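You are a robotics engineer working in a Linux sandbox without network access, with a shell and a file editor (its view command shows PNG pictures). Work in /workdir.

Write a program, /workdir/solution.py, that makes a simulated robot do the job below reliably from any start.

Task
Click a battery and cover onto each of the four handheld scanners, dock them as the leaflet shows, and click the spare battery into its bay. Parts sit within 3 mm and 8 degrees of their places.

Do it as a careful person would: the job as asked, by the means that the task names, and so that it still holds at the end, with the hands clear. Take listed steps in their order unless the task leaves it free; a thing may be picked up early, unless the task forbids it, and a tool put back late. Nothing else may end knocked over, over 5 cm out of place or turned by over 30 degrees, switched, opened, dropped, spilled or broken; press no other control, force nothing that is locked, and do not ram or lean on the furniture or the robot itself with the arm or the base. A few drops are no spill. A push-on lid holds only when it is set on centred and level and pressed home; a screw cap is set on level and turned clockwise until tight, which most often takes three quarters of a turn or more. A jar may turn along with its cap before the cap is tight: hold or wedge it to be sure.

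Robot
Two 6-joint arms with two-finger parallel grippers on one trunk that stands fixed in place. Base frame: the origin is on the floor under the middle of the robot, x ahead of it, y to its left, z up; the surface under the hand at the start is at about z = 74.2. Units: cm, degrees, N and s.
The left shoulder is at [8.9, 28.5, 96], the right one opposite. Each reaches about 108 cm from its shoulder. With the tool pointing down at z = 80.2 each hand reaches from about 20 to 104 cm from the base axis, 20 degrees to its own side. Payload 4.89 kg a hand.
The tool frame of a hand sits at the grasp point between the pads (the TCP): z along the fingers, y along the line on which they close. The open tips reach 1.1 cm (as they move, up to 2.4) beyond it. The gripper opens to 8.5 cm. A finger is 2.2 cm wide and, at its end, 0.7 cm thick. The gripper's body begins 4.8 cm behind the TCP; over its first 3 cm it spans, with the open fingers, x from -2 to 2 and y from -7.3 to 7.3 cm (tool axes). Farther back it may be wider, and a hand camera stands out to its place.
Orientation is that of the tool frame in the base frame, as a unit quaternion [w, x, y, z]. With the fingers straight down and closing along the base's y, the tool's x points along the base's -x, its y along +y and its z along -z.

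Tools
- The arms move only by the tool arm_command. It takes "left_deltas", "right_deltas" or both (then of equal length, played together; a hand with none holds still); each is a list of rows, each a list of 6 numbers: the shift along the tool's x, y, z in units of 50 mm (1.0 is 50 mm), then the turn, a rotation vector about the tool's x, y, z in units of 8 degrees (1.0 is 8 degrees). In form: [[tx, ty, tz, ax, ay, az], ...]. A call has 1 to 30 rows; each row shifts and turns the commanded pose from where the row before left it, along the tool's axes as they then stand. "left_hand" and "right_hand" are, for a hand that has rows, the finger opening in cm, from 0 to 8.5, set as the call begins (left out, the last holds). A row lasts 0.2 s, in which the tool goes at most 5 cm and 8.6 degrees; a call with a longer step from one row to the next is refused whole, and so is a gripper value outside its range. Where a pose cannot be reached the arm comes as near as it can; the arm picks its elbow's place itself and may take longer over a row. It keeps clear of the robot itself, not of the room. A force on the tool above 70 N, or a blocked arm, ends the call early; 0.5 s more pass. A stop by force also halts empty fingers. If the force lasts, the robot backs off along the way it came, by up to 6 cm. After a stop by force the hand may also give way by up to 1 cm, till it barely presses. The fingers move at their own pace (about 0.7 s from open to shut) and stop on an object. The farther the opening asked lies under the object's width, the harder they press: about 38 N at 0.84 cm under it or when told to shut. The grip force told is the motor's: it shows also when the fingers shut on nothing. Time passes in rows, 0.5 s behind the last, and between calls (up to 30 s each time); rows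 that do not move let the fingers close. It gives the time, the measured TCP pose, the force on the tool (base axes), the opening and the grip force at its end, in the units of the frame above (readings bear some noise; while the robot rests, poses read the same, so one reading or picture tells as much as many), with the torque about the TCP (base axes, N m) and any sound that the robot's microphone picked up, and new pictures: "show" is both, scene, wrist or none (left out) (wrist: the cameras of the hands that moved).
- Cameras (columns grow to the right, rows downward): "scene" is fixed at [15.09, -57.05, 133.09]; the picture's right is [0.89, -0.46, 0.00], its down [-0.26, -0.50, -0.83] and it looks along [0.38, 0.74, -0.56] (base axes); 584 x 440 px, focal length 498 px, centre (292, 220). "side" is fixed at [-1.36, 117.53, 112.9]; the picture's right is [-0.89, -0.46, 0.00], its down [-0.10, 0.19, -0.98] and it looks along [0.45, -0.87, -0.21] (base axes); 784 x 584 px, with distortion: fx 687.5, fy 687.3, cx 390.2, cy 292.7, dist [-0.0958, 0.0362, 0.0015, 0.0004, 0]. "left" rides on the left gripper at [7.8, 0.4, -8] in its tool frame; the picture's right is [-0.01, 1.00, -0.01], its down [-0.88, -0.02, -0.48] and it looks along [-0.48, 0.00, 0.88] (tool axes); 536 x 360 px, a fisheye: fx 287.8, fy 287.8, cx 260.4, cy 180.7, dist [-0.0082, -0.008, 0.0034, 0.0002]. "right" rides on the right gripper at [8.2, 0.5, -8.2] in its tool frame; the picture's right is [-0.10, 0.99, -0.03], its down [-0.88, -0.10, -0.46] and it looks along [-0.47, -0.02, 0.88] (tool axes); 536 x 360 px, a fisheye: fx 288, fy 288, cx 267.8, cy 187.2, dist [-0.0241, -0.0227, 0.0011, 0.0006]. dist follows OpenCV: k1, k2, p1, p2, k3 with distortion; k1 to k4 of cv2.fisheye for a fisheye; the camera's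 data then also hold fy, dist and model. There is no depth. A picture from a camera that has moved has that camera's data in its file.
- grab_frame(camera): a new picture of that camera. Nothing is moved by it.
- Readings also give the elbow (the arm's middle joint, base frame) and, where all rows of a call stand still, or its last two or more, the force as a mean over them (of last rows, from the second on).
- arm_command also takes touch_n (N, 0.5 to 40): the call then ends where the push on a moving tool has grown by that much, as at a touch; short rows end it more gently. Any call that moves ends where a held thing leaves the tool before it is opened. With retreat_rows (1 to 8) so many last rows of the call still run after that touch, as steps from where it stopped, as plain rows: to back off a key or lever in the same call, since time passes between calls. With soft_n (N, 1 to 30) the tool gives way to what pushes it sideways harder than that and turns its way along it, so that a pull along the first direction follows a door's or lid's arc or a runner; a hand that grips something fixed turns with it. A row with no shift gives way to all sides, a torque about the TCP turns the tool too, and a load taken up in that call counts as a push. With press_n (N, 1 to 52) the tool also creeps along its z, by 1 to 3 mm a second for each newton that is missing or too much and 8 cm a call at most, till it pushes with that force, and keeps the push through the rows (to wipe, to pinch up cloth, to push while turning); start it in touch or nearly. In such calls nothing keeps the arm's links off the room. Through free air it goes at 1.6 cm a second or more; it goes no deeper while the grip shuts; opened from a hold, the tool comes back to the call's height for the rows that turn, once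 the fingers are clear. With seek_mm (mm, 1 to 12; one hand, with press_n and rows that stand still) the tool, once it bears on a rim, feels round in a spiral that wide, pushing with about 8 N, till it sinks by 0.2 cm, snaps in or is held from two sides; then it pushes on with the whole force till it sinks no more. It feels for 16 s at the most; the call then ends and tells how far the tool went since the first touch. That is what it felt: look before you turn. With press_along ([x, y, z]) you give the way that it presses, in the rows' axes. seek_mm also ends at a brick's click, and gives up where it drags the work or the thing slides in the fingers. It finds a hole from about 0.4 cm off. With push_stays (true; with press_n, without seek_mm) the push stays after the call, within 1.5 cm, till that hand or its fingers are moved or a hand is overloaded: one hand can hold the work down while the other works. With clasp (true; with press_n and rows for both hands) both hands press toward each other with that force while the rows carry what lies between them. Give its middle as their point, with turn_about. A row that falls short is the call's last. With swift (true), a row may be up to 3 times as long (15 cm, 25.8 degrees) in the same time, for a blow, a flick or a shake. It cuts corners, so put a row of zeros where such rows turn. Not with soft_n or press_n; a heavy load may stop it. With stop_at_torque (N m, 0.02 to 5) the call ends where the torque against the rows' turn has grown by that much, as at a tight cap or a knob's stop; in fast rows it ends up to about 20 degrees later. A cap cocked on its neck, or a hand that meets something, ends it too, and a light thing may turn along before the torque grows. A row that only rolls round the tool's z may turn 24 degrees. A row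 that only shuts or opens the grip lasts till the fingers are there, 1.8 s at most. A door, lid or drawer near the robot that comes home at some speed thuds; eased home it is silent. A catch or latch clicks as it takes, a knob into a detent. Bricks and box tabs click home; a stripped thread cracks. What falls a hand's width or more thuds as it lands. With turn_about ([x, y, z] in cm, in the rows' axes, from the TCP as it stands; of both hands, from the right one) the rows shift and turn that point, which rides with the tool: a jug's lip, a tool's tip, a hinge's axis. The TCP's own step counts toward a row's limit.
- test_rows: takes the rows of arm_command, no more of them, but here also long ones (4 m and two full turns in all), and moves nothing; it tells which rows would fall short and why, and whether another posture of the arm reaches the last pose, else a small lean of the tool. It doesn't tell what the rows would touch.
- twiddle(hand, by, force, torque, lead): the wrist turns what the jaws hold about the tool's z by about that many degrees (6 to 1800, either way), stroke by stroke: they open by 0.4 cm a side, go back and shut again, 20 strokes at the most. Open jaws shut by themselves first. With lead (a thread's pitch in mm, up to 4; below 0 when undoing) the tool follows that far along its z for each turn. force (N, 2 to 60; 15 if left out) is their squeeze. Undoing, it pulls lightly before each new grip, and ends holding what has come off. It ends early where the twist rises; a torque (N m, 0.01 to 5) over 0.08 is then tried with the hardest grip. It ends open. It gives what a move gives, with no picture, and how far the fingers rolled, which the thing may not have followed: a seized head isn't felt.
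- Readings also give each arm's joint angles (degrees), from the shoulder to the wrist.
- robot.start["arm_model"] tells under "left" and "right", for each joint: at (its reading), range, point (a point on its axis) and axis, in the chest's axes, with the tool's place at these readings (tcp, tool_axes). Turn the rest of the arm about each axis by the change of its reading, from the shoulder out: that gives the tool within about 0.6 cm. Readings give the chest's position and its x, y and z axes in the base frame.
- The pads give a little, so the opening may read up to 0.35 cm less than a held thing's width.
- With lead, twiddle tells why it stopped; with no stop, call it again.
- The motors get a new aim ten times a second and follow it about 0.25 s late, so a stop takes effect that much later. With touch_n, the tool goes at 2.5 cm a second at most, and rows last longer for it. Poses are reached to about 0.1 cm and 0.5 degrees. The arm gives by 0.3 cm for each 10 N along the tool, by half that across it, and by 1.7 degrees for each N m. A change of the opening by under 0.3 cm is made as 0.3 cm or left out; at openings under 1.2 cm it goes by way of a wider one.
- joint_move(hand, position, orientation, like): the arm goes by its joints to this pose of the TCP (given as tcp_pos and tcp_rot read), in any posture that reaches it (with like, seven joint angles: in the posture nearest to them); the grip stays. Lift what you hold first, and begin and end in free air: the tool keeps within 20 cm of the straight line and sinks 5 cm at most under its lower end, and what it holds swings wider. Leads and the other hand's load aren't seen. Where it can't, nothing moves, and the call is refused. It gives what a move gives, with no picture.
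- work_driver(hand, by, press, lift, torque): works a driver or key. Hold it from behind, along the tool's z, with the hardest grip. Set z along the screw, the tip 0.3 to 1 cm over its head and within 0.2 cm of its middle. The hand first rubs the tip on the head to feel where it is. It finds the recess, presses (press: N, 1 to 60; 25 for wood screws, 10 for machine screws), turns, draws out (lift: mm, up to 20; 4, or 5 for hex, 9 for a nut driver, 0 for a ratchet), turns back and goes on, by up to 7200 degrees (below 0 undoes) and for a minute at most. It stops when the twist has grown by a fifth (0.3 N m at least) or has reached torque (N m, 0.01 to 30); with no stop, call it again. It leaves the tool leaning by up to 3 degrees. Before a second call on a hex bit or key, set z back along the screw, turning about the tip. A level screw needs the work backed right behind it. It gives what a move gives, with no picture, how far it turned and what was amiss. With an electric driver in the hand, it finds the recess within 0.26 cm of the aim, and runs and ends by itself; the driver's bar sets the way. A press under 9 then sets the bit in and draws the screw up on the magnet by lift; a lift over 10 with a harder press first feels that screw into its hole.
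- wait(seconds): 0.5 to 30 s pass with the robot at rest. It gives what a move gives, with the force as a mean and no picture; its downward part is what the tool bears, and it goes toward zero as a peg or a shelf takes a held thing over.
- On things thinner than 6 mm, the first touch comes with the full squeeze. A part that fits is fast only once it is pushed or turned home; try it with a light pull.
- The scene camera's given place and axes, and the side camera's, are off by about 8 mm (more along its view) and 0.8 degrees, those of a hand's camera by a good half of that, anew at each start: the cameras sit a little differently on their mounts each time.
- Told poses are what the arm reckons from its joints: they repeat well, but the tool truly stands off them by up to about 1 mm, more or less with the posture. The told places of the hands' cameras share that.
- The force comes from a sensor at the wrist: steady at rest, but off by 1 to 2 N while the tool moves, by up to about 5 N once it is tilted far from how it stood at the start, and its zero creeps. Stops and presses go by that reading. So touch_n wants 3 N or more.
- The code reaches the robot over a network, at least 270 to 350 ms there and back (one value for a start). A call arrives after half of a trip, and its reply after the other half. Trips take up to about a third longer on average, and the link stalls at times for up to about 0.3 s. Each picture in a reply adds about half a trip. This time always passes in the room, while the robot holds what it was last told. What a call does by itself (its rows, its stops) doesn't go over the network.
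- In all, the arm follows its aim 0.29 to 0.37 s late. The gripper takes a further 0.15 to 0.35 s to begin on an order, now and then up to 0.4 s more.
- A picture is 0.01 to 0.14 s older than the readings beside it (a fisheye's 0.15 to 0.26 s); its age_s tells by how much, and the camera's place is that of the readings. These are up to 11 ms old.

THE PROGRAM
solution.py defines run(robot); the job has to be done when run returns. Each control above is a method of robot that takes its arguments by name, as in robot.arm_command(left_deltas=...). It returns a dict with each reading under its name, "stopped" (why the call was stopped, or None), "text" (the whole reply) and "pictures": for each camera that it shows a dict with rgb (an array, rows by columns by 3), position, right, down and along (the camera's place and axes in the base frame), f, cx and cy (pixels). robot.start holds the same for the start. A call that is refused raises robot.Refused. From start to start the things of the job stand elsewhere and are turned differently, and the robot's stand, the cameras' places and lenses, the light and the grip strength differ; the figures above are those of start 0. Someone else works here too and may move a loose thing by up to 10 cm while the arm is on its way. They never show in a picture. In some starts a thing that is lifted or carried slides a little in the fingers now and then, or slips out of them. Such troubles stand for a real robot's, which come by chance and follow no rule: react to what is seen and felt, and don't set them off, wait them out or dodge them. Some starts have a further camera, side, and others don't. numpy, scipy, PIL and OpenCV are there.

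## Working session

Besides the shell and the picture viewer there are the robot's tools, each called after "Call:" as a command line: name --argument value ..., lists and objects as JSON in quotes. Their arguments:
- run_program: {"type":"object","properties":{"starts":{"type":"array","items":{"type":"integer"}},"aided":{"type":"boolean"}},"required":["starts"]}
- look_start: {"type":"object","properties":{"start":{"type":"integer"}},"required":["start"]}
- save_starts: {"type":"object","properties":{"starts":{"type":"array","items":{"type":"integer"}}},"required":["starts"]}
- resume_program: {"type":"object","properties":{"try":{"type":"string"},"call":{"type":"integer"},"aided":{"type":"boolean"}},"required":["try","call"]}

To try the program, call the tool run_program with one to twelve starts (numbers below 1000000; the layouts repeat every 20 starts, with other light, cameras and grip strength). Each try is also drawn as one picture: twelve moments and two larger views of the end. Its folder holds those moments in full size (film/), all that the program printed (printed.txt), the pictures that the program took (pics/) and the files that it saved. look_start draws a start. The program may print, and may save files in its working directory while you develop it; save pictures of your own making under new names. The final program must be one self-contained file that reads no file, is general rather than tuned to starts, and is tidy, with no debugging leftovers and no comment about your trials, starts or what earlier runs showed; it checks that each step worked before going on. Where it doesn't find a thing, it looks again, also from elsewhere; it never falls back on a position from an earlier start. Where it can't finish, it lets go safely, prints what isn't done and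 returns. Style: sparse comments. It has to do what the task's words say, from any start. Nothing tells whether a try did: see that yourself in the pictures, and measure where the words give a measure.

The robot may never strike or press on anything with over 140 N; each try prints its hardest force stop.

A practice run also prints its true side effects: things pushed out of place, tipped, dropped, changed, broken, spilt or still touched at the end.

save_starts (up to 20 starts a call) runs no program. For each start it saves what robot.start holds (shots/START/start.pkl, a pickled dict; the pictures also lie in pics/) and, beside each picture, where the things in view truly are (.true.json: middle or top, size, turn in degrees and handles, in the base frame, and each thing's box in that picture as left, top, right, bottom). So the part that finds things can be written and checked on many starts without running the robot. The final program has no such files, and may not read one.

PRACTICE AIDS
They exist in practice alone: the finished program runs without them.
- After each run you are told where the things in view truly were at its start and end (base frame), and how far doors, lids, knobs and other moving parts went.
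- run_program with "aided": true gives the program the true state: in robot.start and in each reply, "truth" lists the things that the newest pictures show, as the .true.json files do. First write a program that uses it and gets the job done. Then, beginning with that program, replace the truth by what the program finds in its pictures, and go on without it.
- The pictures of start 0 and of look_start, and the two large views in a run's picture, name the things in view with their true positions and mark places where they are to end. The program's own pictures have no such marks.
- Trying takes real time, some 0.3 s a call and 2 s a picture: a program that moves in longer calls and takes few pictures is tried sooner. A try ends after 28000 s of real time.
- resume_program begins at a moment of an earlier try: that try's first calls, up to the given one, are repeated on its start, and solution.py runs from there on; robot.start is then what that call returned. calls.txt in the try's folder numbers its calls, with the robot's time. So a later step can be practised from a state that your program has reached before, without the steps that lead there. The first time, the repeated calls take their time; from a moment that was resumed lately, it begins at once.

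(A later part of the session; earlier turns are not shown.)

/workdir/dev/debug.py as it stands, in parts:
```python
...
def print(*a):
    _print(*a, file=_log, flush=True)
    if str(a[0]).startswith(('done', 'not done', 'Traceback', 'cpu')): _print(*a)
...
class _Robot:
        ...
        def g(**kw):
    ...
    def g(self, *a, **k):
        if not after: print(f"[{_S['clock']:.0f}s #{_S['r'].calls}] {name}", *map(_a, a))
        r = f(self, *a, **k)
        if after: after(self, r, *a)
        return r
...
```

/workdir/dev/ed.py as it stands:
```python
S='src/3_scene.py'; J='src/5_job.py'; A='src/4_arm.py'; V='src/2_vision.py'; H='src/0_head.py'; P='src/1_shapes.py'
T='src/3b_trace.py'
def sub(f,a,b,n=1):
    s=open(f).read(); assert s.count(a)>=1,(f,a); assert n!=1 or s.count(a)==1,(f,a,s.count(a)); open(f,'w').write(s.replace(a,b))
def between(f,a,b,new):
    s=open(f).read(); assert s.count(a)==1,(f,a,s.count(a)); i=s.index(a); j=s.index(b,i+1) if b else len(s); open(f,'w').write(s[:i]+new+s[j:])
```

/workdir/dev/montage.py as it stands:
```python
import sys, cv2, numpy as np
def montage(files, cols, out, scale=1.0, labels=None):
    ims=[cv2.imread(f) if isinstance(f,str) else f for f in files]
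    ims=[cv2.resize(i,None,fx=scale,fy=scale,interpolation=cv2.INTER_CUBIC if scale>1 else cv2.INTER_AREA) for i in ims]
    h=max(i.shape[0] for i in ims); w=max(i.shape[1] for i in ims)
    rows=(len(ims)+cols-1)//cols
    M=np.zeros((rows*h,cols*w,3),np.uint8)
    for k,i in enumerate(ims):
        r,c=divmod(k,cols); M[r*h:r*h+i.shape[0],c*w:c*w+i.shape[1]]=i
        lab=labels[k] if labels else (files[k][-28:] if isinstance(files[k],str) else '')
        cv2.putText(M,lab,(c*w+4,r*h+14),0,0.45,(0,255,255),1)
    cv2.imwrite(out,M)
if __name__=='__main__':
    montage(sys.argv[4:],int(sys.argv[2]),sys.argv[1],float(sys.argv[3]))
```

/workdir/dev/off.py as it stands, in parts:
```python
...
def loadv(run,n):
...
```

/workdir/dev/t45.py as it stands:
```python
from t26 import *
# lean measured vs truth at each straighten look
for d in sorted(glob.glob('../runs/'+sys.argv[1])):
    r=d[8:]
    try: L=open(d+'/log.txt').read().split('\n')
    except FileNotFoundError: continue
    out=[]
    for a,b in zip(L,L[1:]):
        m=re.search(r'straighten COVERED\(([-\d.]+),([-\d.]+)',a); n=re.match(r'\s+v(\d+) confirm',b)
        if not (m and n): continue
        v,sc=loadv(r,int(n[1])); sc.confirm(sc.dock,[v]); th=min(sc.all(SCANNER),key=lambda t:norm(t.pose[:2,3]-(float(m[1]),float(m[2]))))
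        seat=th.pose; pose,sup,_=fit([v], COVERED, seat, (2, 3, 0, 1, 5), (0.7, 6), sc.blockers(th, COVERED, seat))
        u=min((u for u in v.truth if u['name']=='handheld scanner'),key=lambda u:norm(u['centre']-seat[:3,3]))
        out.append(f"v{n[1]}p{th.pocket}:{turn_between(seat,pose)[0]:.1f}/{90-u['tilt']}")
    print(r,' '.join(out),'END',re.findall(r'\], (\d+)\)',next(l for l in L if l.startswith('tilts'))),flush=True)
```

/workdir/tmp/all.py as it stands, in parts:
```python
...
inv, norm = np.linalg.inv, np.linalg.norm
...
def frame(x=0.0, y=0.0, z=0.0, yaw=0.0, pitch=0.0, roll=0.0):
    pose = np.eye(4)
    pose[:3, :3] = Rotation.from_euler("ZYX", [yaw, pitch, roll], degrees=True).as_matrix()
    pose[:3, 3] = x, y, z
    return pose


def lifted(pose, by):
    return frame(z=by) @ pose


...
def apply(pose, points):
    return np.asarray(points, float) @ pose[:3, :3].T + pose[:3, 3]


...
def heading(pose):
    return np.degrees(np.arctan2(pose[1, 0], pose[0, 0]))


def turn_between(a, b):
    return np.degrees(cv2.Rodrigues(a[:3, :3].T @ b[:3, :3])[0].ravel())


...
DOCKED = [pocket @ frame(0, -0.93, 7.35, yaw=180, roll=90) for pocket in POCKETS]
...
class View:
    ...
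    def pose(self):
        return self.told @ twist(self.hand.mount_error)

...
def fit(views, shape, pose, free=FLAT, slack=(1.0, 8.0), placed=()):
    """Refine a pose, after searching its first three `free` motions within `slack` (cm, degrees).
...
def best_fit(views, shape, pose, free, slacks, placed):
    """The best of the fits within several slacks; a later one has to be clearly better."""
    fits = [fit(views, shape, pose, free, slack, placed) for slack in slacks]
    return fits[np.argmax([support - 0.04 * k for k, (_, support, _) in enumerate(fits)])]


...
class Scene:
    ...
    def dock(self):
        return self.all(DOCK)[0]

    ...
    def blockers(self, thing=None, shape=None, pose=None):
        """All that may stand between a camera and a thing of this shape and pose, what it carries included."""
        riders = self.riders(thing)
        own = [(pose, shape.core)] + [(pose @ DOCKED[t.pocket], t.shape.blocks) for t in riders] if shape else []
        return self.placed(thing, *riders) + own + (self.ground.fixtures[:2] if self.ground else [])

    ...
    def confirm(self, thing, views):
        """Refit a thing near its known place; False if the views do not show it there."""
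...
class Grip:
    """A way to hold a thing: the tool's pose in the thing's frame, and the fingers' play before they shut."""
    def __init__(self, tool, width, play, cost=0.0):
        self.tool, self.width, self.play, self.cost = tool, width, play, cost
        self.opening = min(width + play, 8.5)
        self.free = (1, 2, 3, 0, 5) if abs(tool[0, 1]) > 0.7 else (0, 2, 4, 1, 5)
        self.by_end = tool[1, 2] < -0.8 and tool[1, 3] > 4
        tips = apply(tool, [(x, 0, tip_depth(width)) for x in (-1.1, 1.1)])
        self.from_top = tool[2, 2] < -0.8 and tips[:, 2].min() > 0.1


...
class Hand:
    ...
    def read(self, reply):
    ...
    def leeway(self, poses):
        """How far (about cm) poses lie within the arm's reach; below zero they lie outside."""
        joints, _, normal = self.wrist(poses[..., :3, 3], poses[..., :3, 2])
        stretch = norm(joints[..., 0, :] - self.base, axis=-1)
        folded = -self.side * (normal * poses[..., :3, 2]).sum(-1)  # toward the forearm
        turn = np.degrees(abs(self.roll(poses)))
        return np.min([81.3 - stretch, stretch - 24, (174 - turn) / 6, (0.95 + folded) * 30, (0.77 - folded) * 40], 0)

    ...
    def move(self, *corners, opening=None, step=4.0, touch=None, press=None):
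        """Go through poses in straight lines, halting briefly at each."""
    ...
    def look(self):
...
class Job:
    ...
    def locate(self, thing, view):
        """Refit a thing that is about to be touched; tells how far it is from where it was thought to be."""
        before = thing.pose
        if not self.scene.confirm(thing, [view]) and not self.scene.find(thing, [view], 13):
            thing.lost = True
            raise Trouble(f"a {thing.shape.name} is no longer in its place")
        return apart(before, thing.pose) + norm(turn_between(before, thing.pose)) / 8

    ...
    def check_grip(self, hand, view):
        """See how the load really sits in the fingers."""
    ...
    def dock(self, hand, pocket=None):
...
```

```bash
cd /workdir/dev && python3 sm.py '045_*' 1000; python3 t45.py '045_*' | tail -30 | cut -c1-220
```

```text
045_start300 i i i <a scanner is no longer in its place> i i i i i i p d p d p d p d i <done>  

045_start404 <the right hand missed the battery> i i i i <the battery slipped out of the left hand> T(v27 B179) ret i set T(v32 B91) ret <the left hand missed the battery> T(v37 B91) ret i set T(v42 B0) i i i i i p d p d p d p d <the scanner did not go down into its pocket> d <the scanner> set <the scanner slipped out of the right hand> T(v75 S166) ret p d i <done>  

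045_start424 i i i i i i i i p d p d p d p d i <done>  

045_start434 i i i i i i i i p d p d p d p d i <done>  

045_start445 i i i i i i i i <the scanner slipped out of the right hand> T(v40 S0) p d p d p d p <the scanner slipped out of the left hand> T(v55 S179) ret p d i <done>  

045_start447 i i i i i i i i p d p d p d p d i <done>  

045_start450 i <the right hand missed the battery> i i i i i <the cover slipped out of the right hand> T(v34 C0) i i i p d d p d p d p d i <done>  

045_start463 i i i i i i i i p d p d p d p d i <done>  

045_start466 i i i i i i i i p d p d p d p d i <done>  

045_start475 i i i i i i i <the cover slipped out of the right hand> T(v34 C0) i i p d p <the scanner slipped out of the right hand> T(v49 S179) ret p d ret dra T(v56 S0) p d p d i <done>  

045_start487 i i i i i i i i p d p d p d p d i <done>  

045_start490 i i i i i i i <the right hand missed the cover> i p d p d p d p d i <done>  

045_start300 v54p0:5.6/-5 v55p0:0.2/0 v56p1:2.1/-2 v57p1:0.2/0 v58p2:1.0/-1 v59p2:0.2/0 v60p3:5.6/-5 v61p3:0.2/0 v62p0:1.1/-1 v63p0:0.2/0 v64p1:1.2/-1 v65p1:0.2/0 v66p2:0.2/0 v67p3:0.2/0 v68p0:0.6/0 v72p1:0.2/0 v73p2:0.1
045_start404 v81p0:5.9/-5 v82p0:0.3/0 v83p1:5.8/-5 v84p1:0.4/0 v85p2:5.8/-5 v86p2:0.3/0 v87p3:5.8/-5 v88p3:0.3/0 v89p0:0.8/0 v90p1:1.4/-1 v91p1:0.3/0 v92p2:0.3/0 v93p3:0.3/0 v94p0:0.8/0 v98p1:5.7/-5 v99p1:0.3/0 v100p2:0.
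045_start424 v51p0:3.1/-3 v52p0:0.4/0 v53p1:0.3/0 v54p2:0.3/0 v55p3:2.7/-2 v56p3:0.3/0 v57p0:0.3/0 v58p1:0.3/0 v59p2:0.3/0 v63p3:0.3/0 v64p0:0.3/0 v65p1:0.2/0 v66p2:0.3/0 END ['90', '90', '90', '90']
045_start434 v52p0:2.9/-3 v53p0:0.3/0 v54p1:0.2/0 v55p2:5.9/-5 v56p2:0.2/0 v57p3:0.2/0 v58p0:0.2/0 v59p1:0.2/0 v63p2:0.4/0 v64p3:0.2/0 v65p0:0.2/0 v66p1:0.2/0 END ['90', '90', '90', '90']
045_start445 v61p0:2.0/-1 v62p0:0.4/0 v63p1:3.3/-3 v64p1:0.4/0 v65p2:2.7/-2 v66p2:0.4/0 v67p3:0.4/0 v68p0:2.0/-1 v69p0:0.4/0 v70p1:0.4/0 v71p2:0.4/0 v72p3:0.3/0 v76p0:0.5/0 v77p1:0.4/0 v78p2:0.4/0 v79p3:0.4/0 END ['90', 
045_start447 v49p0:0.1/0 v50p1:0.0/0 v51p2:0.1/0 v52p3:0.1/0 v56p0:0.1/0 v57p1:0.1/0 v58p2:0.1/0 v59p3:0.1/0 END ['90', '90', '90', '90']
045_start450 v60p0:0.2/0 v61p1:0.1/0 v62p2:0.3/0 v63p3:0.2/0 v67p0:0.1/0 v68p1:0.1/0 v69p2:0.3/0 v70p3:0.2/0 END ['90', '90', '90', '90']
045_start463 v51p0:0.1/0 v52p1:0.1/0 v53p2:0.1/0 v54p3:0.1/0 v58p0:0.1/0 v59p1:0.1/0 v60p2:0.1/0 v61p3:0.1/0 END ['90', '90', '90', '90']
045_start466 v52p0:3.4/-3 v53p0:0.3/0 v54p1:2.3/-2 v55p1:0.3/0 v56p2:0.3/0 v57p3:0.3/0 v58p0:0.2/0 v62p1:0.3/0 v63p2:0.3/0 v64p3:0.3/0 v65p0:0.3/0 END ['90', '90', '90', '90']
045_start475 v66p0:0.2/0 v67p1:0.2/0 v68p2:0.2/0 v69p3:0.2/0 v73p0:0.2/0 v74p1:0.1/0 v75p2:0.2/0 v76p3:0.2/0 END ['90', '90', '90', '90']
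045_start487 v49p0:5.8/-5 v50p0:0.3/0 v51p1:5.9/-5 v52p1:0.3/0 v53p2:5.6/-5 v54p2:0.1/0 v55p3:5.6/-5 v56p3:0.1/0 v57p0:2.6/-2 v58p0:0.3/0 v59p1:0.3/0 v60p2:5.7/-5 v61p2:0.2/0 v62p3:1.6/-1 v63p3:0.2/0 v64p0:1.2/-1 v65p0:0
045_start490 v53p0:1.6/-1 v54p0:0.3/0 v55p1:5.7/-5 v56p1:0.3/0 v57p2:2.2/-2 v58p2:0.3/0 v59p3:4.7/-4 v60p3:0.3/0 v61p0:0.2/0 v62p1:1.8/-1 v63p1:0.3/0 v64p2:0.3/0 v65p3:2.2/-2 v66p3:0.3/0 v67p0:0.2/0 v68p1:2.8/-2 v69p1:0.
```

```bash
cd /workdir/dev && grep -n -B12 -A40 'did not go down' ../runs/045_start404/log.txt | cut -c1-200 | head -90; python3 t45.py '045_*' | grep -o "END.*"
```

```text
164-[925s #321] dock right 1
165-    v69 grip COVERED shift [ 0.05 -0.44  0.08] turn [ 1.33 -0.    0.1 ] sup 0.95/0.95 shown 0.77 
166-    v69 confirm DOCK(72.6,-8.0,-100) True sup 0.87 shown 0.63 err [ 0.2  -0.08 -0.06] yaw -0.2 tilt 0
167-      #327 touch_n=4.0 z=89.98 F=[-1.3, 1.4, 0.3] op=5.6 heard=None 
168-[947s #329] pick left COVERED(55.7,0.5,-103) grip(w5.6,p1.8,lean0,c0.0)
169-    v70 confirm COVERED(55.6,0.5,-103) True sup 0.94 shown 0.94 err [ 0.01  0.04 -0.06] yaw 0.1 tilt 0
170-[969s #336] pass_on left 3
171-    v71 grip COVERED shift [-0.02 -0.03 -0.19] turn [-0.36 -0.   -1.08] sup 0.87/0.87 shown 0.66 
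172-[993s #344] dock right 3
173-    v72 grip COVERED shift [ 0.11 -0.21  0.2 ] turn [-0.22  0.    0.81] sup 0.94/0.94 shown 0.77 
174-    v72 confirm DOCK(72.5,-8.0,-100) True sup 0.97 shown 0.53 err [ 0.08 -0.1  -0.06] yaw -0.2 tilt 0
175-      #349 touch_n=8.0 z=91.35 F=[-1.3, 0.5, -5.0] op=5.63 heard=None 
176:the scanner did not go down into its pocket
177-[1010s #350] dock right
178-    v73 grip COVERED shift [-0.    0.   -0.01] turn [0.02 0.   0.  ] sup 0.93/0.93 shown 0.77 
179-    v73 confirm DOCK(72.5,-8.0,-100) True sup 0.95 shown 0.56 err [-0.01 -0.05 -0.06] yaw -0.2 tilt 0
180-      #354 touch_n=8.0 z=91.28 F=[0.1, 0.6, -4.8] op=5.63 heard=None 
181:the scanner did not go down into its pocket
182-[1017s #355] set_down right
183-      #356 touch_n=None z=90.21 F=[-0.1, 2.1, 1.1] op=0.23 heard=None stopped in row 15 (right hand): the held thing left the tool; the commanded pose is now the measured one
184-the scanner slipped out of the right hand
185-[1024s #357] hunt COVERED(58.7,-17.6,156)
186-[1024s #357] inspect . 32.0 0
187-    v74 search COVERED []
188-[1027s #359] circle . 25.35
189-[1027s #359] inspect . 25.35
190-    v78 search COVERED []
191-    TRACE v75-78 at 61.4,-16.3 True COVERED(61.0,-16.2,125) z 4.4 tilt 166 err [-0.08 -0.06  0.07] yaw 0.4 tilt 167
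192-[1044s #367] retrieve COVERED(61.0,-16.2,125)
193-[1044s #367] pick left COVERED(61.0,-16.2,125) grip(w5.6,p1.8,lean165,c0.0)
194-[1080s #373] pass_on left
195-    v79 grip COVERED shift [ 0.08 -0.06  0.16] turn [0.24 0.   0.06] sup 0.95/0.95 shown 0.59 
196-[1105s #381] dock right 3
197-    v80 grip COVERED shift [ 0.06 -0.12  0.1 ] turn [ 0.19 -0.    0.3 ] sup 0.93/0.93 shown 0.77 
198-    v80 confirm DOCK(72.5,-8.0,-100) True sup 0.90 shown 0.53 err [-0.01 -0.06 -0.06] yaw -0.2 tilt 0
199-      #387 touch_n=4.0 z=89.63 F=[-0.9, 0.2, -0.3] op=5.63 heard=None 
200-[1125s #389] straighten COVERED(77.3,4.6,80)
201-    v81 confirm DOCK(72.6,-8.0,-100) True sup 0.95 shown 0.58 err [ 0.11 -0.07 -0.06] yaw -0.4 tilt 0
202-[1144s #396] straighten COVERED(77.4,4.6,80)
203-    v82 confirm DOCK(72.6,-8.0,-100) True sup 0.91 shown 0.58 err [ 0.09 -0.06 -0.06] yaw -0.4 tilt 0
204-[1145s #398] straighten COVERED(75.8,-4.1,80)
205-    v83 confirm DOCK(72.6,-8.0,-100) True sup 0.92 shown 0.58 err [ 0.07 -0.08 -0.06] yaw -0.3 tilt 0
206-      #403 touch_n=4.0 z=92.28 F=[0.6, -0.1, 0.2] op=0.0 heard=None 
207-[1164s #405] straighten COVERED(75.8,-4.1,80)
208-    v84 confirm DOCK(72.6,-8.0,-100) True sup 0.92 shown 0.59 err [ 0.07 -0.07 -0.06] yaw -0.3 tilt 0
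209-[1165s #407] straighten COVERED(74.2,-12.7,80)
210-    v85 confirm DOCK(72.5,-8.0,-100) True sup 0.91 shown 0.58 err [ 0.02 -0.11 -0.06] yaw -0.3 tilt 0
211-      #412 touch_n=4.0 z=92.23 F=[1.0, -0.1, -0.5] op=0.0 heard=None 
212-[1184s #414] straighten COVERED(74.2,-12.8,80)
213-    v86 confirm DOCK(72.5,-8.0,-100) True sup 0.91 shown 0.58 err [ 0.01 -0.09 -0.06] yaw -0.3 tilt 0
214-[1185s #416] straighten COVERED(72.6,-21.4,80)
215-    v87 confirm DOCK(72.5,-8.0,-100) True sup 0.90 shown 0.54 err [-0.01 -0.07 -0.06] yaw -0.2 tilt 0
216-      #421 touch_n=4.0 z=92.34 F=[0.9, 0.4, -0.9] op=0.0 heard=None 
217-[1204s #423] straighten COVERED(72.6,-21.4,80)
218-    v88 confirm DOCK(72.5,-8.0,-100) True sup 0.88 shown 0.54 err [-0.03 -0.07 -0.06] yaw -0.2 tilt 0
219-[1205s #425] straighten COVERED(77.2,4.6,80)
220-    v89 confirm DOCK(72.6,-8.0,-100) True sup 0.90 shown 0.58 err [ 0.11 -0.08 -0.06] yaw -0.4 tilt 0
221-[1209s #427] straighten COVERED(75.8,-4.1,80)
END ['90', '90', '90', '90']
END ['90', '90', '91', '90']
END ['90', '90', '90', '90']
END ['90', '90', '90', '90']
END ['90', '90', '90', '90']
END ['90', '90', '90', '90']
END ['90', '90', '90', '90']
END ['90', '90', '90', '90']
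END ['90', '90', '90', '90']
END ['90', '90', '90', '90']
END ['90', '91', '90', '90']
END ['90', '90', '90', '90']
```

```bash
cd /workdir/dev && grep -n -B8 -A22 '] drag' ../runs/045_start475/log.txt | cut -c1-200 | head -60; grep -n -B6 -A6 'missed' ../runs/045_start4{50,90,04}/log.txt | cut -c17-200 | head -70
```

```text
110-[590s #214] pick right COVERED(60.3,1.8,136) grip(w5.6,p1.8,lean180,c0.0)
111-[624s #220] pass_on right
112-    v53 grip COVERED shift [-0.08 -0.09  0.18] turn [0.56 0.   0.23] sup 0.86/0.86 shown 0.60 
113-[647s #228] dock left 0
114-    v54 grip COVERED shift [-0.   -0.14 -0.09] turn [ 1.03  0.   -0.32] sup 0.93/0.93 shown 0.76 
115-    v54 confirm DOCK(71.1,18.7,-86) True sup 0.98 shown 0.79 err [-0.    0.03 -0.12] yaw -0.2 tilt 0
116-      #234 touch_n=4.0 z=89.09 F=[-0.9, 0.3, -2.2] op=5.6 heard=None 
117-[667s #236] retrieve COVERED(52.4,10.9,-75)
118:[667s #236] drag COVERED(52.4,10.9,-75)
119-      #238 touch_n=4.0 z=79.94 F=[0.7, 0.4, 0.3] op=0.0 heard=None 
120-[682s #240] hunt COVERED(52.4,10.9,-75)
121-[682s #240] inspect . 32.0 0
122-    v55 search COVERED [(0.74, 54.9, 6.6, -75)]
123-[684s #242] circle . 25.35
124-[684s #242] inspect . 25.35
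125-    v59 search COVERED [(0.83, 54.9, 6.6, -75), (0.52, 55.0, 6.7, 105)]
126-    TRACE v56-59 at 54.9,6.6 True COVERED(55.0,6.6,-75) z 0.0 tilt 0 err [-0.05 -0.07 -0.12] yaw 0.3 tilt 0
127-[704s #250] pick left COVERED(52.5,17.7,-75) grip(w5.6,p1.8,lean0,c0.0)
128-    v60 confirm COVERED(52.4,17.7,-75) True sup 0.94 shown 0.95 err [-0.07 -0.01 -0.12] yaw 0.3 tilt 0
129-[731s #256] pass_on left 2
130-    v61 grip COVERED shift [-0.03  0.06 -0.09] turn [ 0.77 -0.    0.09] sup 0.89/0.89 shown 0.66 
131-[757s #264] dock right 2
132-    v62 grip COVERED shift [-0.06 -0.26  0.06] turn [ 0.11  0.   -0.03] sup 0.93/0.93 shown 0.77 
133-    v62 confirm DOCK(71.1,18.7,-86) True sup 0.90 shown 0.74 err [ 0.    0.01 -0.12] yaw -0.2 tilt 0
134-      #270 touch_n=4.0 z=89.21 F=[0.2, 0.6, -1.6] op=5.6 heard=None 
135-[778s #272] pick right COVERED(55.0,6.6,-75) grip(w5.6,p1.8,lean0,c0.0)
136-    v63 confirm COVERED(54.9,6.6,-75) True sup 0.93 shown 0.95 err [-0.05 -0.1  -0.12] yaw 0.2 tilt 0
137-[793s #278] pass_on right 1
138-    v64 grip COVERED shift [ 0.08  0.04 -0.08] turn [ 0.62 -0.    0.08] sup 0.86/0.86 shown 0.67 
139-[817s #286] dock left 1
140-    v65 grip COVERED shift [ 0.04 -0.22  0.1 ] turn [-0.16 -0.    0.24] sup 0.92/0.92 shown 0.76 
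t450/log.txt-15-      #45 nudge [60.23 14.92 78.94] [-1.99  1.8  21.29] False
t450/log.txt-16-      #46 nudge [60.18 14.96 78.8 ] [-3.95  2.87 30.7 ] True
t450/log.txt-17-      #47 nudge [60.16 14.92 78.8 ] [0.39 1.41 3.5 ] True
t450/log.txt-18-    v17 confirm LOADED(59.5,15.0,-91) True sup 1.00 shown 0.97 err [-0.02  0.07 -0.06] yaw 0.1 tilt 0
t450/log.txt-19-[161s #50] pick right BATTERY(83.4,-31.2,36) grip(w3.6,p1.8,lean0,c0.0)
t450/log.txt-20-    v18 confirm BATTERY(83.4,-31.1,36) True sup 1.00 shown 1.00 err [-0.03  0.05 -0.01] yaw -0.1 tilt 0
t450/log.txt:21:the right hand missed the battery
t450/log.txt-22-[186s #58] hunt BATTERY(83.4,-31.1,36)
t450/log.txt-23-[186s #58] inspect . 32.0 0
t450/log.txt-24-    v19 search BATTERY [(0.92, 74.7, -31.3, 42)]
t450/log.txt-25-    v19 FIND BATTERY(74.7,-31.3,42) True err [-0.06  0.1  -0.01] yaw 0.2 tilt 0
t450/log.txt-26-[191s #60] pick right BATTERY(69.0,-36.0,3) grip(w3.6,p1.8,lean0,c0.0)
t450/log.txt-27-    v20 confirm BATTERY(68.9,-36.1,3) True sup 1.00 shown 1.00 err [-0.06 -0.07 -0.01] yaw -0.5 tilt 0

t490/log.txt-73-      #143 nudge [60.9   3.68 78.7 ] [-3.87  2.25 39.85] False
t490/log.txt-74-      #144 nudge [60.87  3.7  78.59] [-4.84  2.72 46.88] True
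t490/log.txt-75-      #145 nudge [60.84  3.7  78.6 ] [-0.24 -0.29  2.69] True
t490/log.txt-76-    v35 confirm COVERED(60.2,3.8,-99) True sup 0.96 shown 0.95 err [-0.05 -0.04 -0.12] yaw -0.6 tilt 0
t490/log.txt-77-[397s #148] pick right COVER(92.2,-30.2,87) grip(w4.74,p1.8,lean0,c0.0)
t490/log.txt-78-    v36 confirm COVER(92.2,-30.3,87) True sup 0.99 shown 1.00 err [ 0.03 -0.09 -0.09] yaw 0.3 tilt 0
t490/log.txt:79:the right hand missed the cover
t490/log.txt-80-[421s #156] hunt COVER(92.2,-30.3,87)
t490/log.txt-81-[421s #156] inspect . 32.0 0
t490/log.txt-82-    v37 search COVER [(0.93, 86.1, -34.7, 87), (0.89, 86.1, -34.7, 87), (0.85, 86.1, -34.7, 87)]
t490/log.txt-83-    v37 FIND COVER(86.1,-34.7,87) True err [-0.06 -0.08 -0.09] yaw -0.1 tilt 0
t490/log.txt-84-[426s #158] pick right COVER(86.1,-34.7,87) grip(w4.74,p1.8,lean0,c0.0)
t490/log.txt-85-    v38 confirm COVER(86.2,-34.6,87) True sup 1.00 shown 1.00 err [ 0.05 -0.01 -0.09] yaw 0.0 tilt 0

t404/log.txt-2-[0s #0] overview
t404/log.txt-3-    v12 confirm DOCK(72.5,-7.8,-100) True sup 0.92 shown 0.85 err [ 0.08  0.06 -0.06] yaw -0.4 tilt 0
t404/log.txt-4-[72s #27] inspect . 21 0
t404/log.txt-5-    v13 search COVER [(0.73, 64.1, -37.6, 149), (0.7, 64.1, -37.6, 149), (0.69, 64.1, -37.6, 149)]
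t404/log.txt-6-[109s #30] pick right BATTERY(55.5,-29.8,100) grip(w3.6,p1.8,lean0,c0.0)
t404/log.txt-7-    v14 confirm BATTERY(55.4,-29.8,100) True sup 1.00 shown 1.00 err [ 0.04 -0.03 -0.11] yaw 0.1 tilt 0
t404/log.txt:8:the right hand missed the battery
t404/log.txt-9-[129s #37] hunt BATTERY(55.4,-29.8,100)
t404/log.txt-10-[129s #37] inspect . 32.0 0
t404/log.txt-11-    v15 search BATTERY [(0.91, 47.2, -34.3, 99)]
t404/log.txt-12-    v15 FIND BATTERY(47.2,-34.3,99) True err [ 0.   -0.02 -0.11] yaw 0.4 tilt 0
t404/log.txt-13-[131s #39] pick right BATTERY(47.2,-34.3,99) grip(w3.6,p1.8,lean0,c0.0)
t404/log.txt-14-    v16 confirm BATTERY(47.3,-34.3,99) True sup 1.00 shown 1.00 err [ 0.08 -0.   -0.11] yaw 0.1 tilt 0

t404/log.txt-60-[348s #118] circle . 20.8
t404/log.txt-61-[348s #118] inspect . 20.8
t404/log.txt-62-    v35 search BATTERY []
t404/log.txt-63-    TRACE v32-35 at 42.8,-34.5 True BATTERY(44.0,-35.5,-127) z 1.9 tilt 91 err [-0.   -0.   -0.01] yaw 22.5 tilt 90
t404/log.txt-64-[379s #128] retrieve BATTERY(44.0,-35.5,-127)
t404/log.txt-65-[379s #128] pick left BATTERY(44.0,-35.5,-127) grip(w5.6,p1.8,lean60,c1.5)
t404/log.txt:66:the left hand missed the battery
t404/log.txt-67-[409s #136] hunt BATTERY(44.0,-35.5,-127)
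t404/log.txt-68-[409s #136] inspect . 32.0 0
t404/log.txt-69-    v36 search BATTERY []
t404/log.txt-70-[417s #139] circle . 20.8
t404/log.txt-71-[417s #139] inspect . 20.8
t404/log.txt-72-    v40 search BATTERY []
```

```bash
cd /workdir/dev && sed -n 345,358p ../runs/045_start404/calls.txt | cut -c1-200; cat res.py; cat vw.py; python3 vw.py 3 0.9 045_start404:72,73,80
```

```text
345 997.0 s arm_command
346 1003.8 s arm_command
347 1004.1 s grab_frame
348 1005.7 s arm_command
349 1007.9 s arm_command
350 1009.7 s arm_command
351 1011.2 s arm_command
352 1011.5 s grab_frame
353 1013.2 s arm_command
354 1015.4 s arm_command
355 1017.1 s arm_command
356 1022.6 s arm_command
357 1024.2 s arm_command
358 1027.1 s arm_command
from off import *
import base64,zlib,os
# res.py RUN n [extra.py] : build a solution.py that goes on from look n of a run
run,n=sys.argv[1],int(sys.argv[2]); d=pickle.load(open(f'../runs/{run}/v{n:03d}.pkl','rb'))
S=dict(things=d['things'],grip=d['grip'],hand=d['hand'],call=d['call'],n=n,ground=pickle.load(open(f'../runs/{run}/ground.pkl','rb')),cam={},mount={},loads=d.get('loads'))
if 'cams' in d: S['cam'],S['mount']=d['cams'],d['mounts']
else:
  for f in sorted(glob.glob(f'../runs/{run}/v*.pkl')):
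    p=pickle.load(open(f,'rb')); S['cam'][p['hand']]=inv(p['tcp'])@camera_pose(p); S['mount'][p['hand']]=p['mount']
blob=base64.b85encode(zlib.compress(pickle.dumps(S),9)).decode()
out=src+open('debug.py').read()+f'''
import base64,zlib
_R=pickle.loads(zlib.decompress(base64.b85decode({blob!r})))
def _resume(self, r):
    _S['job']=self; r.calls=_R['call']; _S['n']=_R['n']
    st=r.start=dict(r.wait(seconds=0.5)); st['pictures']={{h:dict(position=[0,0,0],right=[1,0,0],down=[0,1,0],along=[0,0,1]) for h in _R['cam']}}
    st['arm_model']={ {h:dict(point=[list(map(float,m['point'][0]))]) for h,m in pickle.load(open('../shots/0/start.pkl','rb'))['arm_model'].items() if h in ('left','right')} }
    _init(self, r); sc=self.scene; self.surveyed=True
    sc.ground=Ground.__new__(Ground); sc.ground.__dict__.update(_R['ground']); sc.bench,sc.calibrated=sc.ground.z,True
    for h in self.hands: h.camera,h.mount_error=_R['cam'][h.name],_R['mount'][h.name]
    for nm,pose,held,lost,pocket in _R['things']:
        t=Thing(globals()[nm],pose); t.lost,t.pocket=lost,pocket; sc.things.append(t)
        if held:
            h=self.hands[_R['hand']=='right']; w=float(abs(_R['grip'][:3,1])@t.shape.size); w=min(t.shape.size,key=lambda s:abs(s-h.opening))
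            h.hold(t,Grip(_R['grip'],w,1.8))
    self.middle=sc.dock.pose[1,3]
Job.__init__=_resume
'''+(open(sys.argv[3]).read() if len(sys.argv)>3 else '')
open('../solution.py','w').write(out); print('call',d['call'],len(out))
from off import *
# vw.py cols scale run:n,n,n ...
ims=[];lab=[]
for a in sys.argv[3:]:
    r,ns=a.split(':')
    for n in ns.split(','): ims.append(draw(loadv(r,int(n))[0],[],k=float(sys.argv[2]),gain=1.3)); lab.append(r[-3:]+':'+n)
montage(ims,int(sys.argv[1]),'../tmp/m1.png',1,lab)
```

View /workdir/tmp/m1.png

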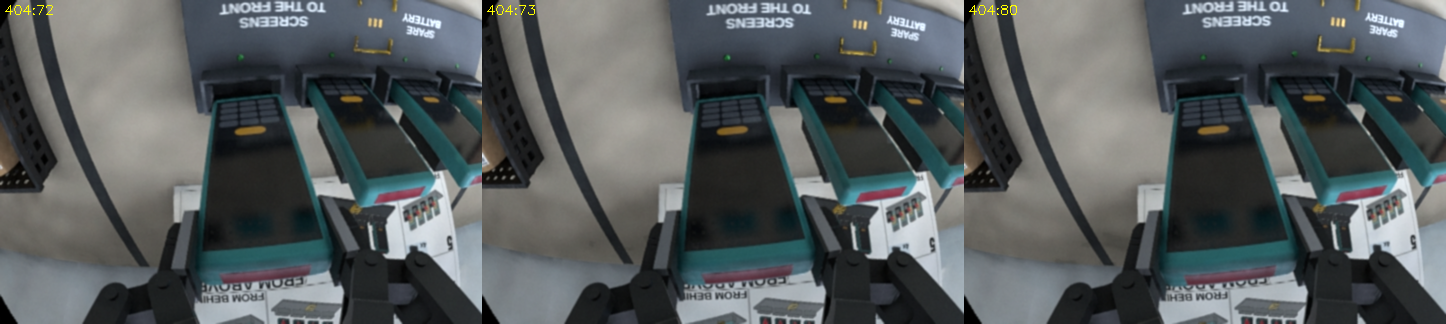

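```bash
cd /workdir/dev && cat > ex10.py <<'E'

def _probe(self):
    hand=self.hands[1]; scene=self.scene
    view=hand.look(); self.check_grip(hand,view); self.locate(scene.dock,view)
    tool = scene.dock.pose @ DOCKED[3] @ frame(z=-0.05) @ hand.grip.tool
    print('tool',tool[:3,3], hand.force, 'leeway',hand.leeway(tool))
    hand.move(lifted(tool, 3.8), step=1.0)
    for h in np.arange(3.6,-0.5,-0.25):
        hand.move(lifted(tool,h),step=0.2); r=hand.robot.wait(seconds=0.5); hand.read(r)
        print(round(h,2),hand.pose[:3,3],hand.force,r['right_torque'],r['right_joint angles'])
        if hand.force[2]>15: break
    hand.look()
    for c in ('scene','side'):
        try: hand.robot.r.grab_frame(camera=c)
        except Exception as e: print(e)
    hand.move(lifted(tool, 3.8), step=1.0)
Job.work=_probe
Job.withdraw=lambda s:None
E
python3 res.py 045_start404 72 ex10.py
```

```text
call 347 510432
```

Call:
resume_program --try "045_start404" --call 347 --aided true

```text
start 404: the program ran to its end; ended at 1058 s after 39 calls; force stops 0; side effects: hs unit2 is still touched; picture: runs/046_start404/film.png
truly, at the start (base frame, cm): charging dock middle [72.4, -7.9, 76.7], turned -100.0 degrees; handheld scanner middle [59.2, 8.3, 75.7], turned -99.0 degrees; handheld scanner middle [55.7, 0.5, 75.7], turned -103.0 degrees; handheld scanner middle [54.1, -10.0, 75.7], turned -97.0 degrees; handheld scanner middle [53.6, -19.5, 75.7], turned -106.0 degrees; scanner battery middle [56.6, 23.2, 75.3], turned -179.0 degrees; scanner battery middle [55.4, -29.8, 75.3], turned 100.0 degrees; scanner battery middle [89.9, 19.8, 75.3], turned 107.0 degrees; scanner battery middle [86.1, -3.4, 75.3], turned 143.0 degrees; scanner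 battery middle [78.3, 22.0, 75.3], turned 167.0 degrees; battery cover middle [47.1, -25.4, 75.5], turned -100.0 degrees; battery cover middle [61.9, 18.2, 75.5], turned 163.0 degrees; battery cover middle [64.1, -37.5, 75.5], turned -31.0 degrees; battery cover middle [74.2, -38.3, 75.5], turned -152.0 degrees; small parcel middle [53.6, -49.5, 78.6], turned -103.0 degrees; small parcel middle [52.0, -57.4, 79.2], turned -102.0 degrees
truly, at the end (base frame, cm): charging dock middle [72.6, -7.8, 77.9], turned -100.0 degrees; handheld scanner middle [77.4, -3.8, 84.3], turned 80.0 degrees; handheld scanner middle [73.7, -21.3, 85.8], turned 82.0 degrees; handheld scanner middle [78.9, 4.9, 83.7], turned 80.0 degrees; handheld scanner middle [75.9, -12.4, 85.0], turned 80.0 degrees; scanner battery middle [56.6, 23.2, 75.3], turned -179.0 degrees; scanner battery middle [77.3, -12.7, 85.4], turned 80.0 degrees; scanner battery middle [75.0, -21.5, 86.4], turned -98.0 degrees; scanner battery middle [80.3, 4.7, 84.2], turned 80.0 degrees; scanner battery middle [78.8, -4.0, 84.8], turned 80.0 degrees; battery cover middle [80.5, 4.7, 84.2], turned -100.0 degrees; battery cover middle [79.0, -4.0, 84.8], turned 80.0 degrees; battery cover middle [77.5, -12.7, 85.4], turned -100.0 degrees; battery cover middle [75.2, -21.6, 86.4], turned -98.0 degrees; scanner leaflet middle [98.8, -15.3, 87.9], turned -103.0 degrees; small parcel middle [67.1, -54.3, 78.0], turned -102.0 degrees
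not done: 1 scanners to dock, 4 scanners to check in the dock, 1 spare battery to stow
cpu 0 calls 384 pics 74 clock 1057.7
```

```bash
cd /workdir/dev && cat ../runs/046_start404/log.txt | cut -c1-200; ls ../runs/046_start404/pics
```

```text
    v73 grip COVERED shift [ 0.11 -0.21  0.2 ] turn [-0.22  0.    0.83] sup 0.92/0.92 shown 0.77 
    v73 confirm DOCK(72.5,-8.0,-100) True sup 0.97 shown 0.53 err [ 0.08 -0.07 -0.06] yaw -0.2 tilt 0
tool [ 73.18 -21.53  89.69] [-0.74  0.38 -1.55] leeway 24.291180007448133
3.6 [ 73.16 -21.61  93.36] [-0.37  0.43 -1.9 ] [-0.04, 0.01, -0.01] [7.5, 28.3, 0.0, 89.6, 129.0, 94.6, 17.1]
3.35 [ 73.2  -21.45  93.01] [-0.47  1.23 -1.11] [-0.17, -0.03, -0.03] [7.4, 28.6, 0.0, 89.5, 129.1, 94.1, 17.2]
3.1 [ 73.17 -21.59  92.75] [-0.13  1.15 -0.77] [-0.11, 0.04, -0.02] [7.5, 28.7, 0.0, 89.9, 129.6, 94.6, 17.2]
2.85 [ 73.14 -21.51  92.6 ] [-0.61  0.66 -0.89] [-0.06, -0.05, 0.01] [7.6, 28.8, 0.0, 90.0, 129.8, 94.6, 17.2]
2.6 [ 73.25 -21.51  92.3 ] [-0.24  0.69 -1.14] [-0.07, -0.02, -0.01] [7.4, 29.1, 0.0, 89.9, 129.8, 94.1, 17.1]
2.35 [ 73.14 -21.53  92.03] [ 0.06  1.1  -1.45] [-0.13, 0.08, -0.03] [7.4, 29.2, 0.0, 90.2, 130.3, 94.1, 17.1]
2.1 [ 73.16 -21.54  91.81] [-0.3   0.77 -1.33] [-0.07, 0.01, -0.02] [7.5, 29.2, 0.0, 90.8, 131.4, 94.4, 17.2]
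1.85 [ 73.16 -21.52  91.54] [-1.3   0.94 -0.82] [-0.09, 0.02, -0.03] [7.5, 29.6, 0.0, 90.4, 130.7, 94.5, 17.3]
1.6 [ 73.11 -21.52  91.49] [-1.93  0.68  3.15] [-0.15, 0.14, -0.17] [7.6, 29.5, 0.0, 90.6, 131.1, 94.5, 17.5]
1.35 [ 73.17 -21.56  90.94] [-2.9   0.57  3.1 ] [0.02, 0.36, -0.34] [7.4, 30.0, 0.0, 90.7, 131.5, 94.3, 17.5]
1.1 [ 73.12 -21.54  90.91] [-3.92  0.76  4.95] [-0.09, 0.49, -0.61] [7.5, 29.9, 0.0, 91.0, 131.9, 94.4, 17.6]
0.85 [ 73.21 -21.53  90.82] [-3.92  0.29 11.06] [-0.24, 0.57, -0.8] [7.4, 30.2, 0.0, 90.6, 131.4, 94.3, 17.5]
0.6 [ 73.17 -21.49  90.27] [-3.18  0.24  9.66] [-0.06, 0.61, -0.8] [7.5, 30.5, 0.0, 91.2, 132.6, 94.4, 17.5]
0.35 [ 73.16 -21.55  90.21] [-4.04  1.26 12.74] [0.08, 0.77, -1.11] [7.4, 30.5, 0.0, 91.4, 132.8, 94.2, 17.4]
0.1 [ 73.19 -21.55  89.74] [-4.05  1.34 12.57] [0.06, 0.74, -1.06] [7.4, 30.8, 0.0, 91.6, 133.4, 94.1, 17.3]
-0.15 [ 73.22 -21.52  89.72] [-2.84  0.37 15.16] [0.16, 0.74, -1.06] [7.4, 30.9, 0.0, 91.4, 133.3, 94.3, 17.3]
not done: 1 scanners to dock, 4 scanners to check in the dock, 1 spare battery to stow
 joints left [-40.5 -18.1   0.  114.1  95.9  90.  -40.3] [-40.5 -18.1   0.  114.1  95.9  90.  -40.3]
 joints right [  7.1  28.1   0.   89.1 128.5  93.4  16.9] [  7.6  30.9   0.   91.6 133.4  94.6  17.6]
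tilts [([77.4, -3.8, 84.3], 95), ([73.7, -21.3, 85.8], 89), ([78.9, 4.9, 83.7], 95), ([75.9, -12.4, 85.0], 95)]
cpu 0 calls 384 pics 74 clock 1057.7
398_right.json
398_right.png
400_right.json
400_right.png
435_right.json
435_right.png
436_scene.json
436_scene.png
437_side.json
437_side.png
```

```bash
cd /workdir/dev && grep -c 'did not go down' ../runs/0[2-4]*/log.txt ../runs/035*/printed.txt | grep -v ':0'; echo; grep -h -A4 '] dock ' ../runs/0[34]*/log.txt | grep -c 'touch_n'; grep -h -A4 '] dock ' ../runs/0[34]*/log.txt | grep 'touch_n=8' | cut -c1-120; cat off.py | head -60
```

```text
../runs/045_start404/log.txt:2

146
      #349 touch_n=8.0 z=91.35 F=[-1.3, 0.5, -5.0] op=5.63 heard=None 
      #354 touch_n=8.0 z=91.28 F=[0.1, 0.6, -4.8] op=5.63 heard=None 
import sys,glob,pickle,json,re,types,time
sys.path.insert(0,'/workdir/dev')
DBG=True
src=''.join(open(f).read() for f in sorted(glob.glob('/workdir/dev/src/*.py')))
exec(compile(src,'/workdir/tmp/all.py','exec')); open('/workdir/tmp/all.py','w').write(src)
from montage import montage
np.set_printoptions(precision=2,suppress=True,linewidth=200)
NAMES={'charging dock':DOCK,'handheld scanner':SCANNER,'scanner battery':BATTERY,'battery cover':COVER}
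class FakeHand:
    def __init__(s,n): s.name=n; s.mount_error=np.zeros(6); s.load=None
def survey_set(s):
    d=sorted(glob.glob(f'/workdir/runs/0??_start{s}'))
    d=[x for x in d if glob.glob(x+'/r6.pkl')][0]
    H={'l':FakeHand('left'),'r':FakeHand('right')}; V={}; T=[]
    for h in 'lr':
        for i in range(7):
            p=pickle.load(open(f'{d}/{h}{i}.pkl','rb')); V[h+str(i)]=View(p,H[h],p['tcp'],p['opening'])
            for t in p['truth']:
                if t['name'] in NAMES and not any(np.hypot(*(np.array(t['centre'][:2])-o['centre'][:2]))<1 for o in T): T.append(t)
    bench=np.mean([t['centre'][2]-{DOCK:2.1,SCANNER:1.1,BATTERY:0.65,COVER:0.83}[NAMES[t['name']]] for t in T])
    return V,[(NAMES[t['name']],frame(*t['centre'][:2],bench,t['yaw'])) for t in T],bench,H
def yaw_err(a,b,shape):
    m=180 if shape.symmetric else 360
    return (heading(a)-heading(b)+m/2)%m-m/2
def draw(view,items,k=2,placed=(),gain=1.0):
    im=cv2.resize(np.clip(view.image[...,::-1]*gain,0,255).astype(np.uint8),None,fx=k,fy=k,interpolation=cv2.INTER_CUBIC)
    for shape,pose in items:
        e=Edges(view,shape,pose,view.solids(placed),0)
        if e.shown==0: continue
        o=e.offsets(2)
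        for uv,d in zip(e.uv,o):
            c=(0,0,255) if not np.isfinite(d) else (0,255,0) if abs(d)<0.8+0.03*e.scale else (255,0,255)
            cv2.circle(im,tuple(np.rint(((uv+0.5)*k-0.5)*16).astype(int)),16,c,-1,cv2.LINE_AA,4)
    return im
def loadv(run,n):
    d=pickle.load(open(glob.glob(f'/workdir/runs/{run}/v{n:03d}.pkl')[0],'rb'))
    h=FakeHand(d['hand']); h.mount_error=d['mount']
    v=View(d,h,d['tcp'],d['opening']); sc=Scene()
    for nm,pose,held,lost,pocket in d['things']:
        t=Thing(globals().get(nm) or {x.name:x for x in WANTED}[nm],pose); t.held,t.lost,t.pocket=held,lost,pocket; sc.things.append(t)
    g=glob.glob(f'/workdir/runs/{run}/ground.pkl')
    if g: sc.ground=Ground.__new__(Ground); sc.ground.__dict__.update(pickle.load(open(g[0],'rb')))
    if g:
        sc.bench,sc.calibrated=sc.ground.z,True
        if not hasattr(sc.ground,'plain') and not globals().get('NOPLAIN'):
            sc.ground.plain=None; pickle.dump(sc.ground.__dict__,open(g[0],'wb'))
            k=next(k for k in range(13,70) if any(t.held for t in loadv(run,k)[1].things))-1; v0,s0=loadv(run,k); ov=[loadv(run,i)[0] for i in range(1,5)]
            M={}
            for i in range(k,k+25):
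                try: w=loadv(run,i)[0]; M[w.hand.name]=w.hand.mount_error
                except IndexError: break
            for w in ov: w.hand.mount_error=M.get(w.hand.name,np.zeros(6))
            s0.ground=None; sc.ground=Ground(ov,s0); pickle.dump(sc.ground.__dict__,open(g[0],'wb'))
    v.truth=d['truth']; v.d=d
    return v,sc
def offjob(run,n):
    v,sc=loadv(run,n); st=pickle.load(open('/workdir/shots/0/start.pkl','rb'))
    j=Job(types.SimpleNamespace(start=st)); j.scene=sc; j.surveyed=True
    for t,a in zip(sc.things,v.d.get('astray',[])): t.astray=a
    for h in j.hands: h.pose=h.park.copy()
```

```bash
cd /workdir/dev && cat > t55.py <<'E'
from off import *
R=[]
for d in sorted(glob.glob('../runs/'+sys.argv[1])):
    L=open(d+'/log.txt').read().split('\n'); run=d.split('/')[-1]
    for i,l in enumerate(L):
        if '] dock ' in l and (m:=re.match(r'\s+v(\d+) grip',L[i+1])):
            n=int(m[1]); v,sc=loadv(run,n); t=next(t for t in sc.things if t.held); g=Grip(v.d['grip'],5.6,1)
            placed=sc.blockers(t,t.shape,t.pose)
            p5,s5,_=best_fit([v],t.shape,t.pose,g.free,((0.4,4),(1.5,20)),placed)
            p6,s6,_=fit([v],t.shape,p5,(*g.free,4),(0.2,3),placed)
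            t.pose=p5; sc.confirm(sc.dock,[v])
            c=apply(p5,(0,0,1.1)); T=[u for u in v.truth if u['name']=='handheld scanner']; u=min(T,key=lambda u:norm(c-u['centre']))
            D=[u for u in v.truth if u['name']=='charging dock'][0]
            w=lambda a:(a+90)%180-90
            rel=lambda p:sc.dock.pose[:3,:3].T@((apply(p,(0,0,1.1))-u['centre'])-(apply(sc.dock.pose,(0,0,2.1))-D['centre']))
            R.append([w(heading(p5)-u['yaw']),w(heading(p6)-u['yaw']),w(heading(sc.dock.pose)-D['yaw']),turn_between(p5,p6)[1],s5,s6,*rel(p5)[:2],*rel(p6)[:2]])
            if '404' in run or abs(R[-1][3])>1: print(run,n,np.array(R[-1]),u['yaw'],D['yaw'],u['tilt'])
R=np.array(R); print(len(R),R.mean(0),R.std(0),sep='\n')
E
OMP_NUM_THREADS=1 python3 t55.py '045_*'
```

```text
045_start404 63 [ 0.31  0.56 -0.37  0.25  0.95  0.95 -0.04 -0.01 -0.04 -0.01] 79.0 -100.0 89
045_start404 66 [-0.39 -0.2  -0.33  0.19  0.95  0.95 -0.06 -0.13 -0.06 -0.13] 80.0 -100.0 89
045_start404 69 [-0.33  0.39 -0.23  0.73  0.95  0.95  0.06 -0.11  0.05 -0.1 ] 80.0 -100.0 91
045_start404 72 [-2.33  0.11 -0.18  2.44  0.94  0.94  0.   -0.03 -0.01 -0.03] 82.0 -100.0 89
045_start404 73 [-2.13  0.23 -0.25  2.36  0.93  0.95  0.04  0.11  0.03  0.11] 82.0 -100.0 89
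045_start404 80 [-1.43  0.31 -0.2   1.74  0.93  0.94  0.04  0.06  0.03  0.06] 81.0 -100.0 89
51
[-0.14  0.16 -0.08  0.31  0.92  0.92 -0.03  0.   -0.03  0.  ]
[0.57 0.33 0.26 0.57 0.02 0.02 0.05 0.06 0.05 0.06]
```

```bash
cd /workdir/dev && rm -rf ../tmp/src_ctx9 && cp -r src ../tmp/src_ctx9 && python3 - <<'E'
from ed import *
sub(A,"""        self.free = (1, 2, 3, 0, 5) if abs(tool[0, 1]) > 0.7 else (0, 2, 4, 1, 5)
        self.by_end = tool[1, 2] < -0.8 and tool[1, 3] > 4
""","""        self.by_end = bool(tool[1, 2] < -0.8 and tool[1, 3] > 4)
        self.free = (1, 2, 3, 0, 5, 4)[:5 + self.by_end] if abs(tool[0, 1]) > 0.7 else (0, 2, 4, 1, 5)
""")
E
sed -i 's/p6,s6,_=fit(\[v\],t.shape,p5,(\*g.free,4),(0.2,3),placed)/p6,s6=p5,s5/; s/abs(R\[-1\]\[3\])>1/abs(R[-1][0])>0.9/' t55.py; OMP_NUM_THREADS=1 python3 t55.py '045_*';  OMP_NUM_THREADS=1 python3 t55.py '03[0-4]_*'
```

```text
045_start404 63 [ 0.56  0.56 -0.37  0.    0.95  0.95 -0.04 -0.01 -0.04 -0.01] 79.0 -100.0 89
045_start404 66 [-0.19 -0.19 -0.33  0.    0.95  0.95 -0.06 -0.13 -0.06 -0.13] 80.0 -100.0 89
045_start404 69 [ 0.4   0.4  -0.23  0.    0.95  0.95  0.05 -0.1   0.05 -0.1 ] 80.0 -100.0 91
045_start404 72 [ 0.11  0.11 -0.18  0.    0.94  0.94 -0.01 -0.03 -0.01 -0.03] 82.0 -100.0 89
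045_start404 73 [ 0.22  0.22 -0.25  0.    0.95  0.95  0.03  0.11  0.03  0.11] 82.0 -100.0 89
045_start404 80 [ 0.31  0.31 -0.2   0.    0.95  0.95  0.03  0.06  0.03  0.06] 81.0 -100.0 89
51
[ 0.17  0.17 -0.08  0.    0.92  0.92 -0.03  0.   -0.03  0.  ]
[0.33 0.33 0.26 0.   0.02 0.02 0.05 0.06 0.05 0.06]Traceback (most recent call last):
  File "/workdir/dev/t55.py", line 4, in <module>
    L=open(d+'/log.txt').read().split('\n'); run=d.split('/')[-1]
      ~~~~^^^^^^^^^^^^^^
FileNotFoundError: [Errno 2] No such file or directory: '../runs/030_start0/log.txt'
```

```bash
cd /workdir/dev && cat > t55.py <<'E'
from off import *
import os
R=[]
for d in sorted(glob.glob('../runs/'+sys.argv[1])):
    if not os.path.exists(d+'/log.txt'): continue
    L=open(d+'/log.txt').read().split('\n'); run=d.split('/')[-1]
    for i,l in enumerate(L):
        if '] dock ' in l and (m:=re.match(r'\s+v(\d+) grip',L[i+1])):
            n=int(m[1])
            try: v,sc=loadv(run,n)
            except Exception as e: continue
            if not v.truth: continue
            t=next(t for t in sc.things if t.held); g=Grip(v.d['grip'],5.6,1)
            placed=sc.blockers(t,t.shape,t.pose)
            p5,s5,_=best_fit([v],t.shape,t.pose,g.free[:5],((0.4,4),(1.5,20)),placed)
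            p6,s6,_=best_fit([v],t.shape,t.pose,g.free,((0.4,4),(1.5,20)),placed)
            c=apply(p5,(0,0,1.1)); T=[u for u in v.truth if u['name']=='handheld scanner']; u=min(T,key=lambda u:norm(c-u['centre']))
            w=lambda a:(a+90)%180-90
            R.append([w(heading(p5)-u['yaw']),w(heading(p6)-u['yaw']),s5,s6,norm(c-u['centre']),norm(apply(p6,(0,0,1.1))-u['centre']),norm(turn_between(t.pose,p6))])
            if max(map(abs,R[-1][:2]))>1.1 or s6<s5-0.02 or R[-1][-1]>4: print(run,n,np.array(R[-1]),u['tilt'])
R=np.array(R); print(len(R),R.mean(0),R.std(0),sep='\n')
E
OMP_NUM_THREADS=1 python3 t55.py '0[234]*'
```

```text
020_start221 40 [-0.37 -0.34  0.95  0.95  0.19  0.19  5.5 ] 94
045_start404 72 [-2.33  0.11  0.94  0.94  0.15  0.15  2.6 ] 89
045_start404 73 [-2.13  0.22  0.93  0.95  0.22  0.22  2.36] 89
045_start404 80 [-1.43  0.31  0.93  0.95  0.17  0.18  1.8 ] 89
045_start450 49 [-0.02  0.23  0.91  0.92  0.14  0.14  4.27] 93
045_start450 53 [-0.05  0.56  0.92  0.88  0.12  0.11  0.83] 89
282
[-0.01  0.15  0.92  0.92  0.16  0.16  0.7 ]
[0.4  0.32 0.03 0.03 0.06 0.06 0.62]
```

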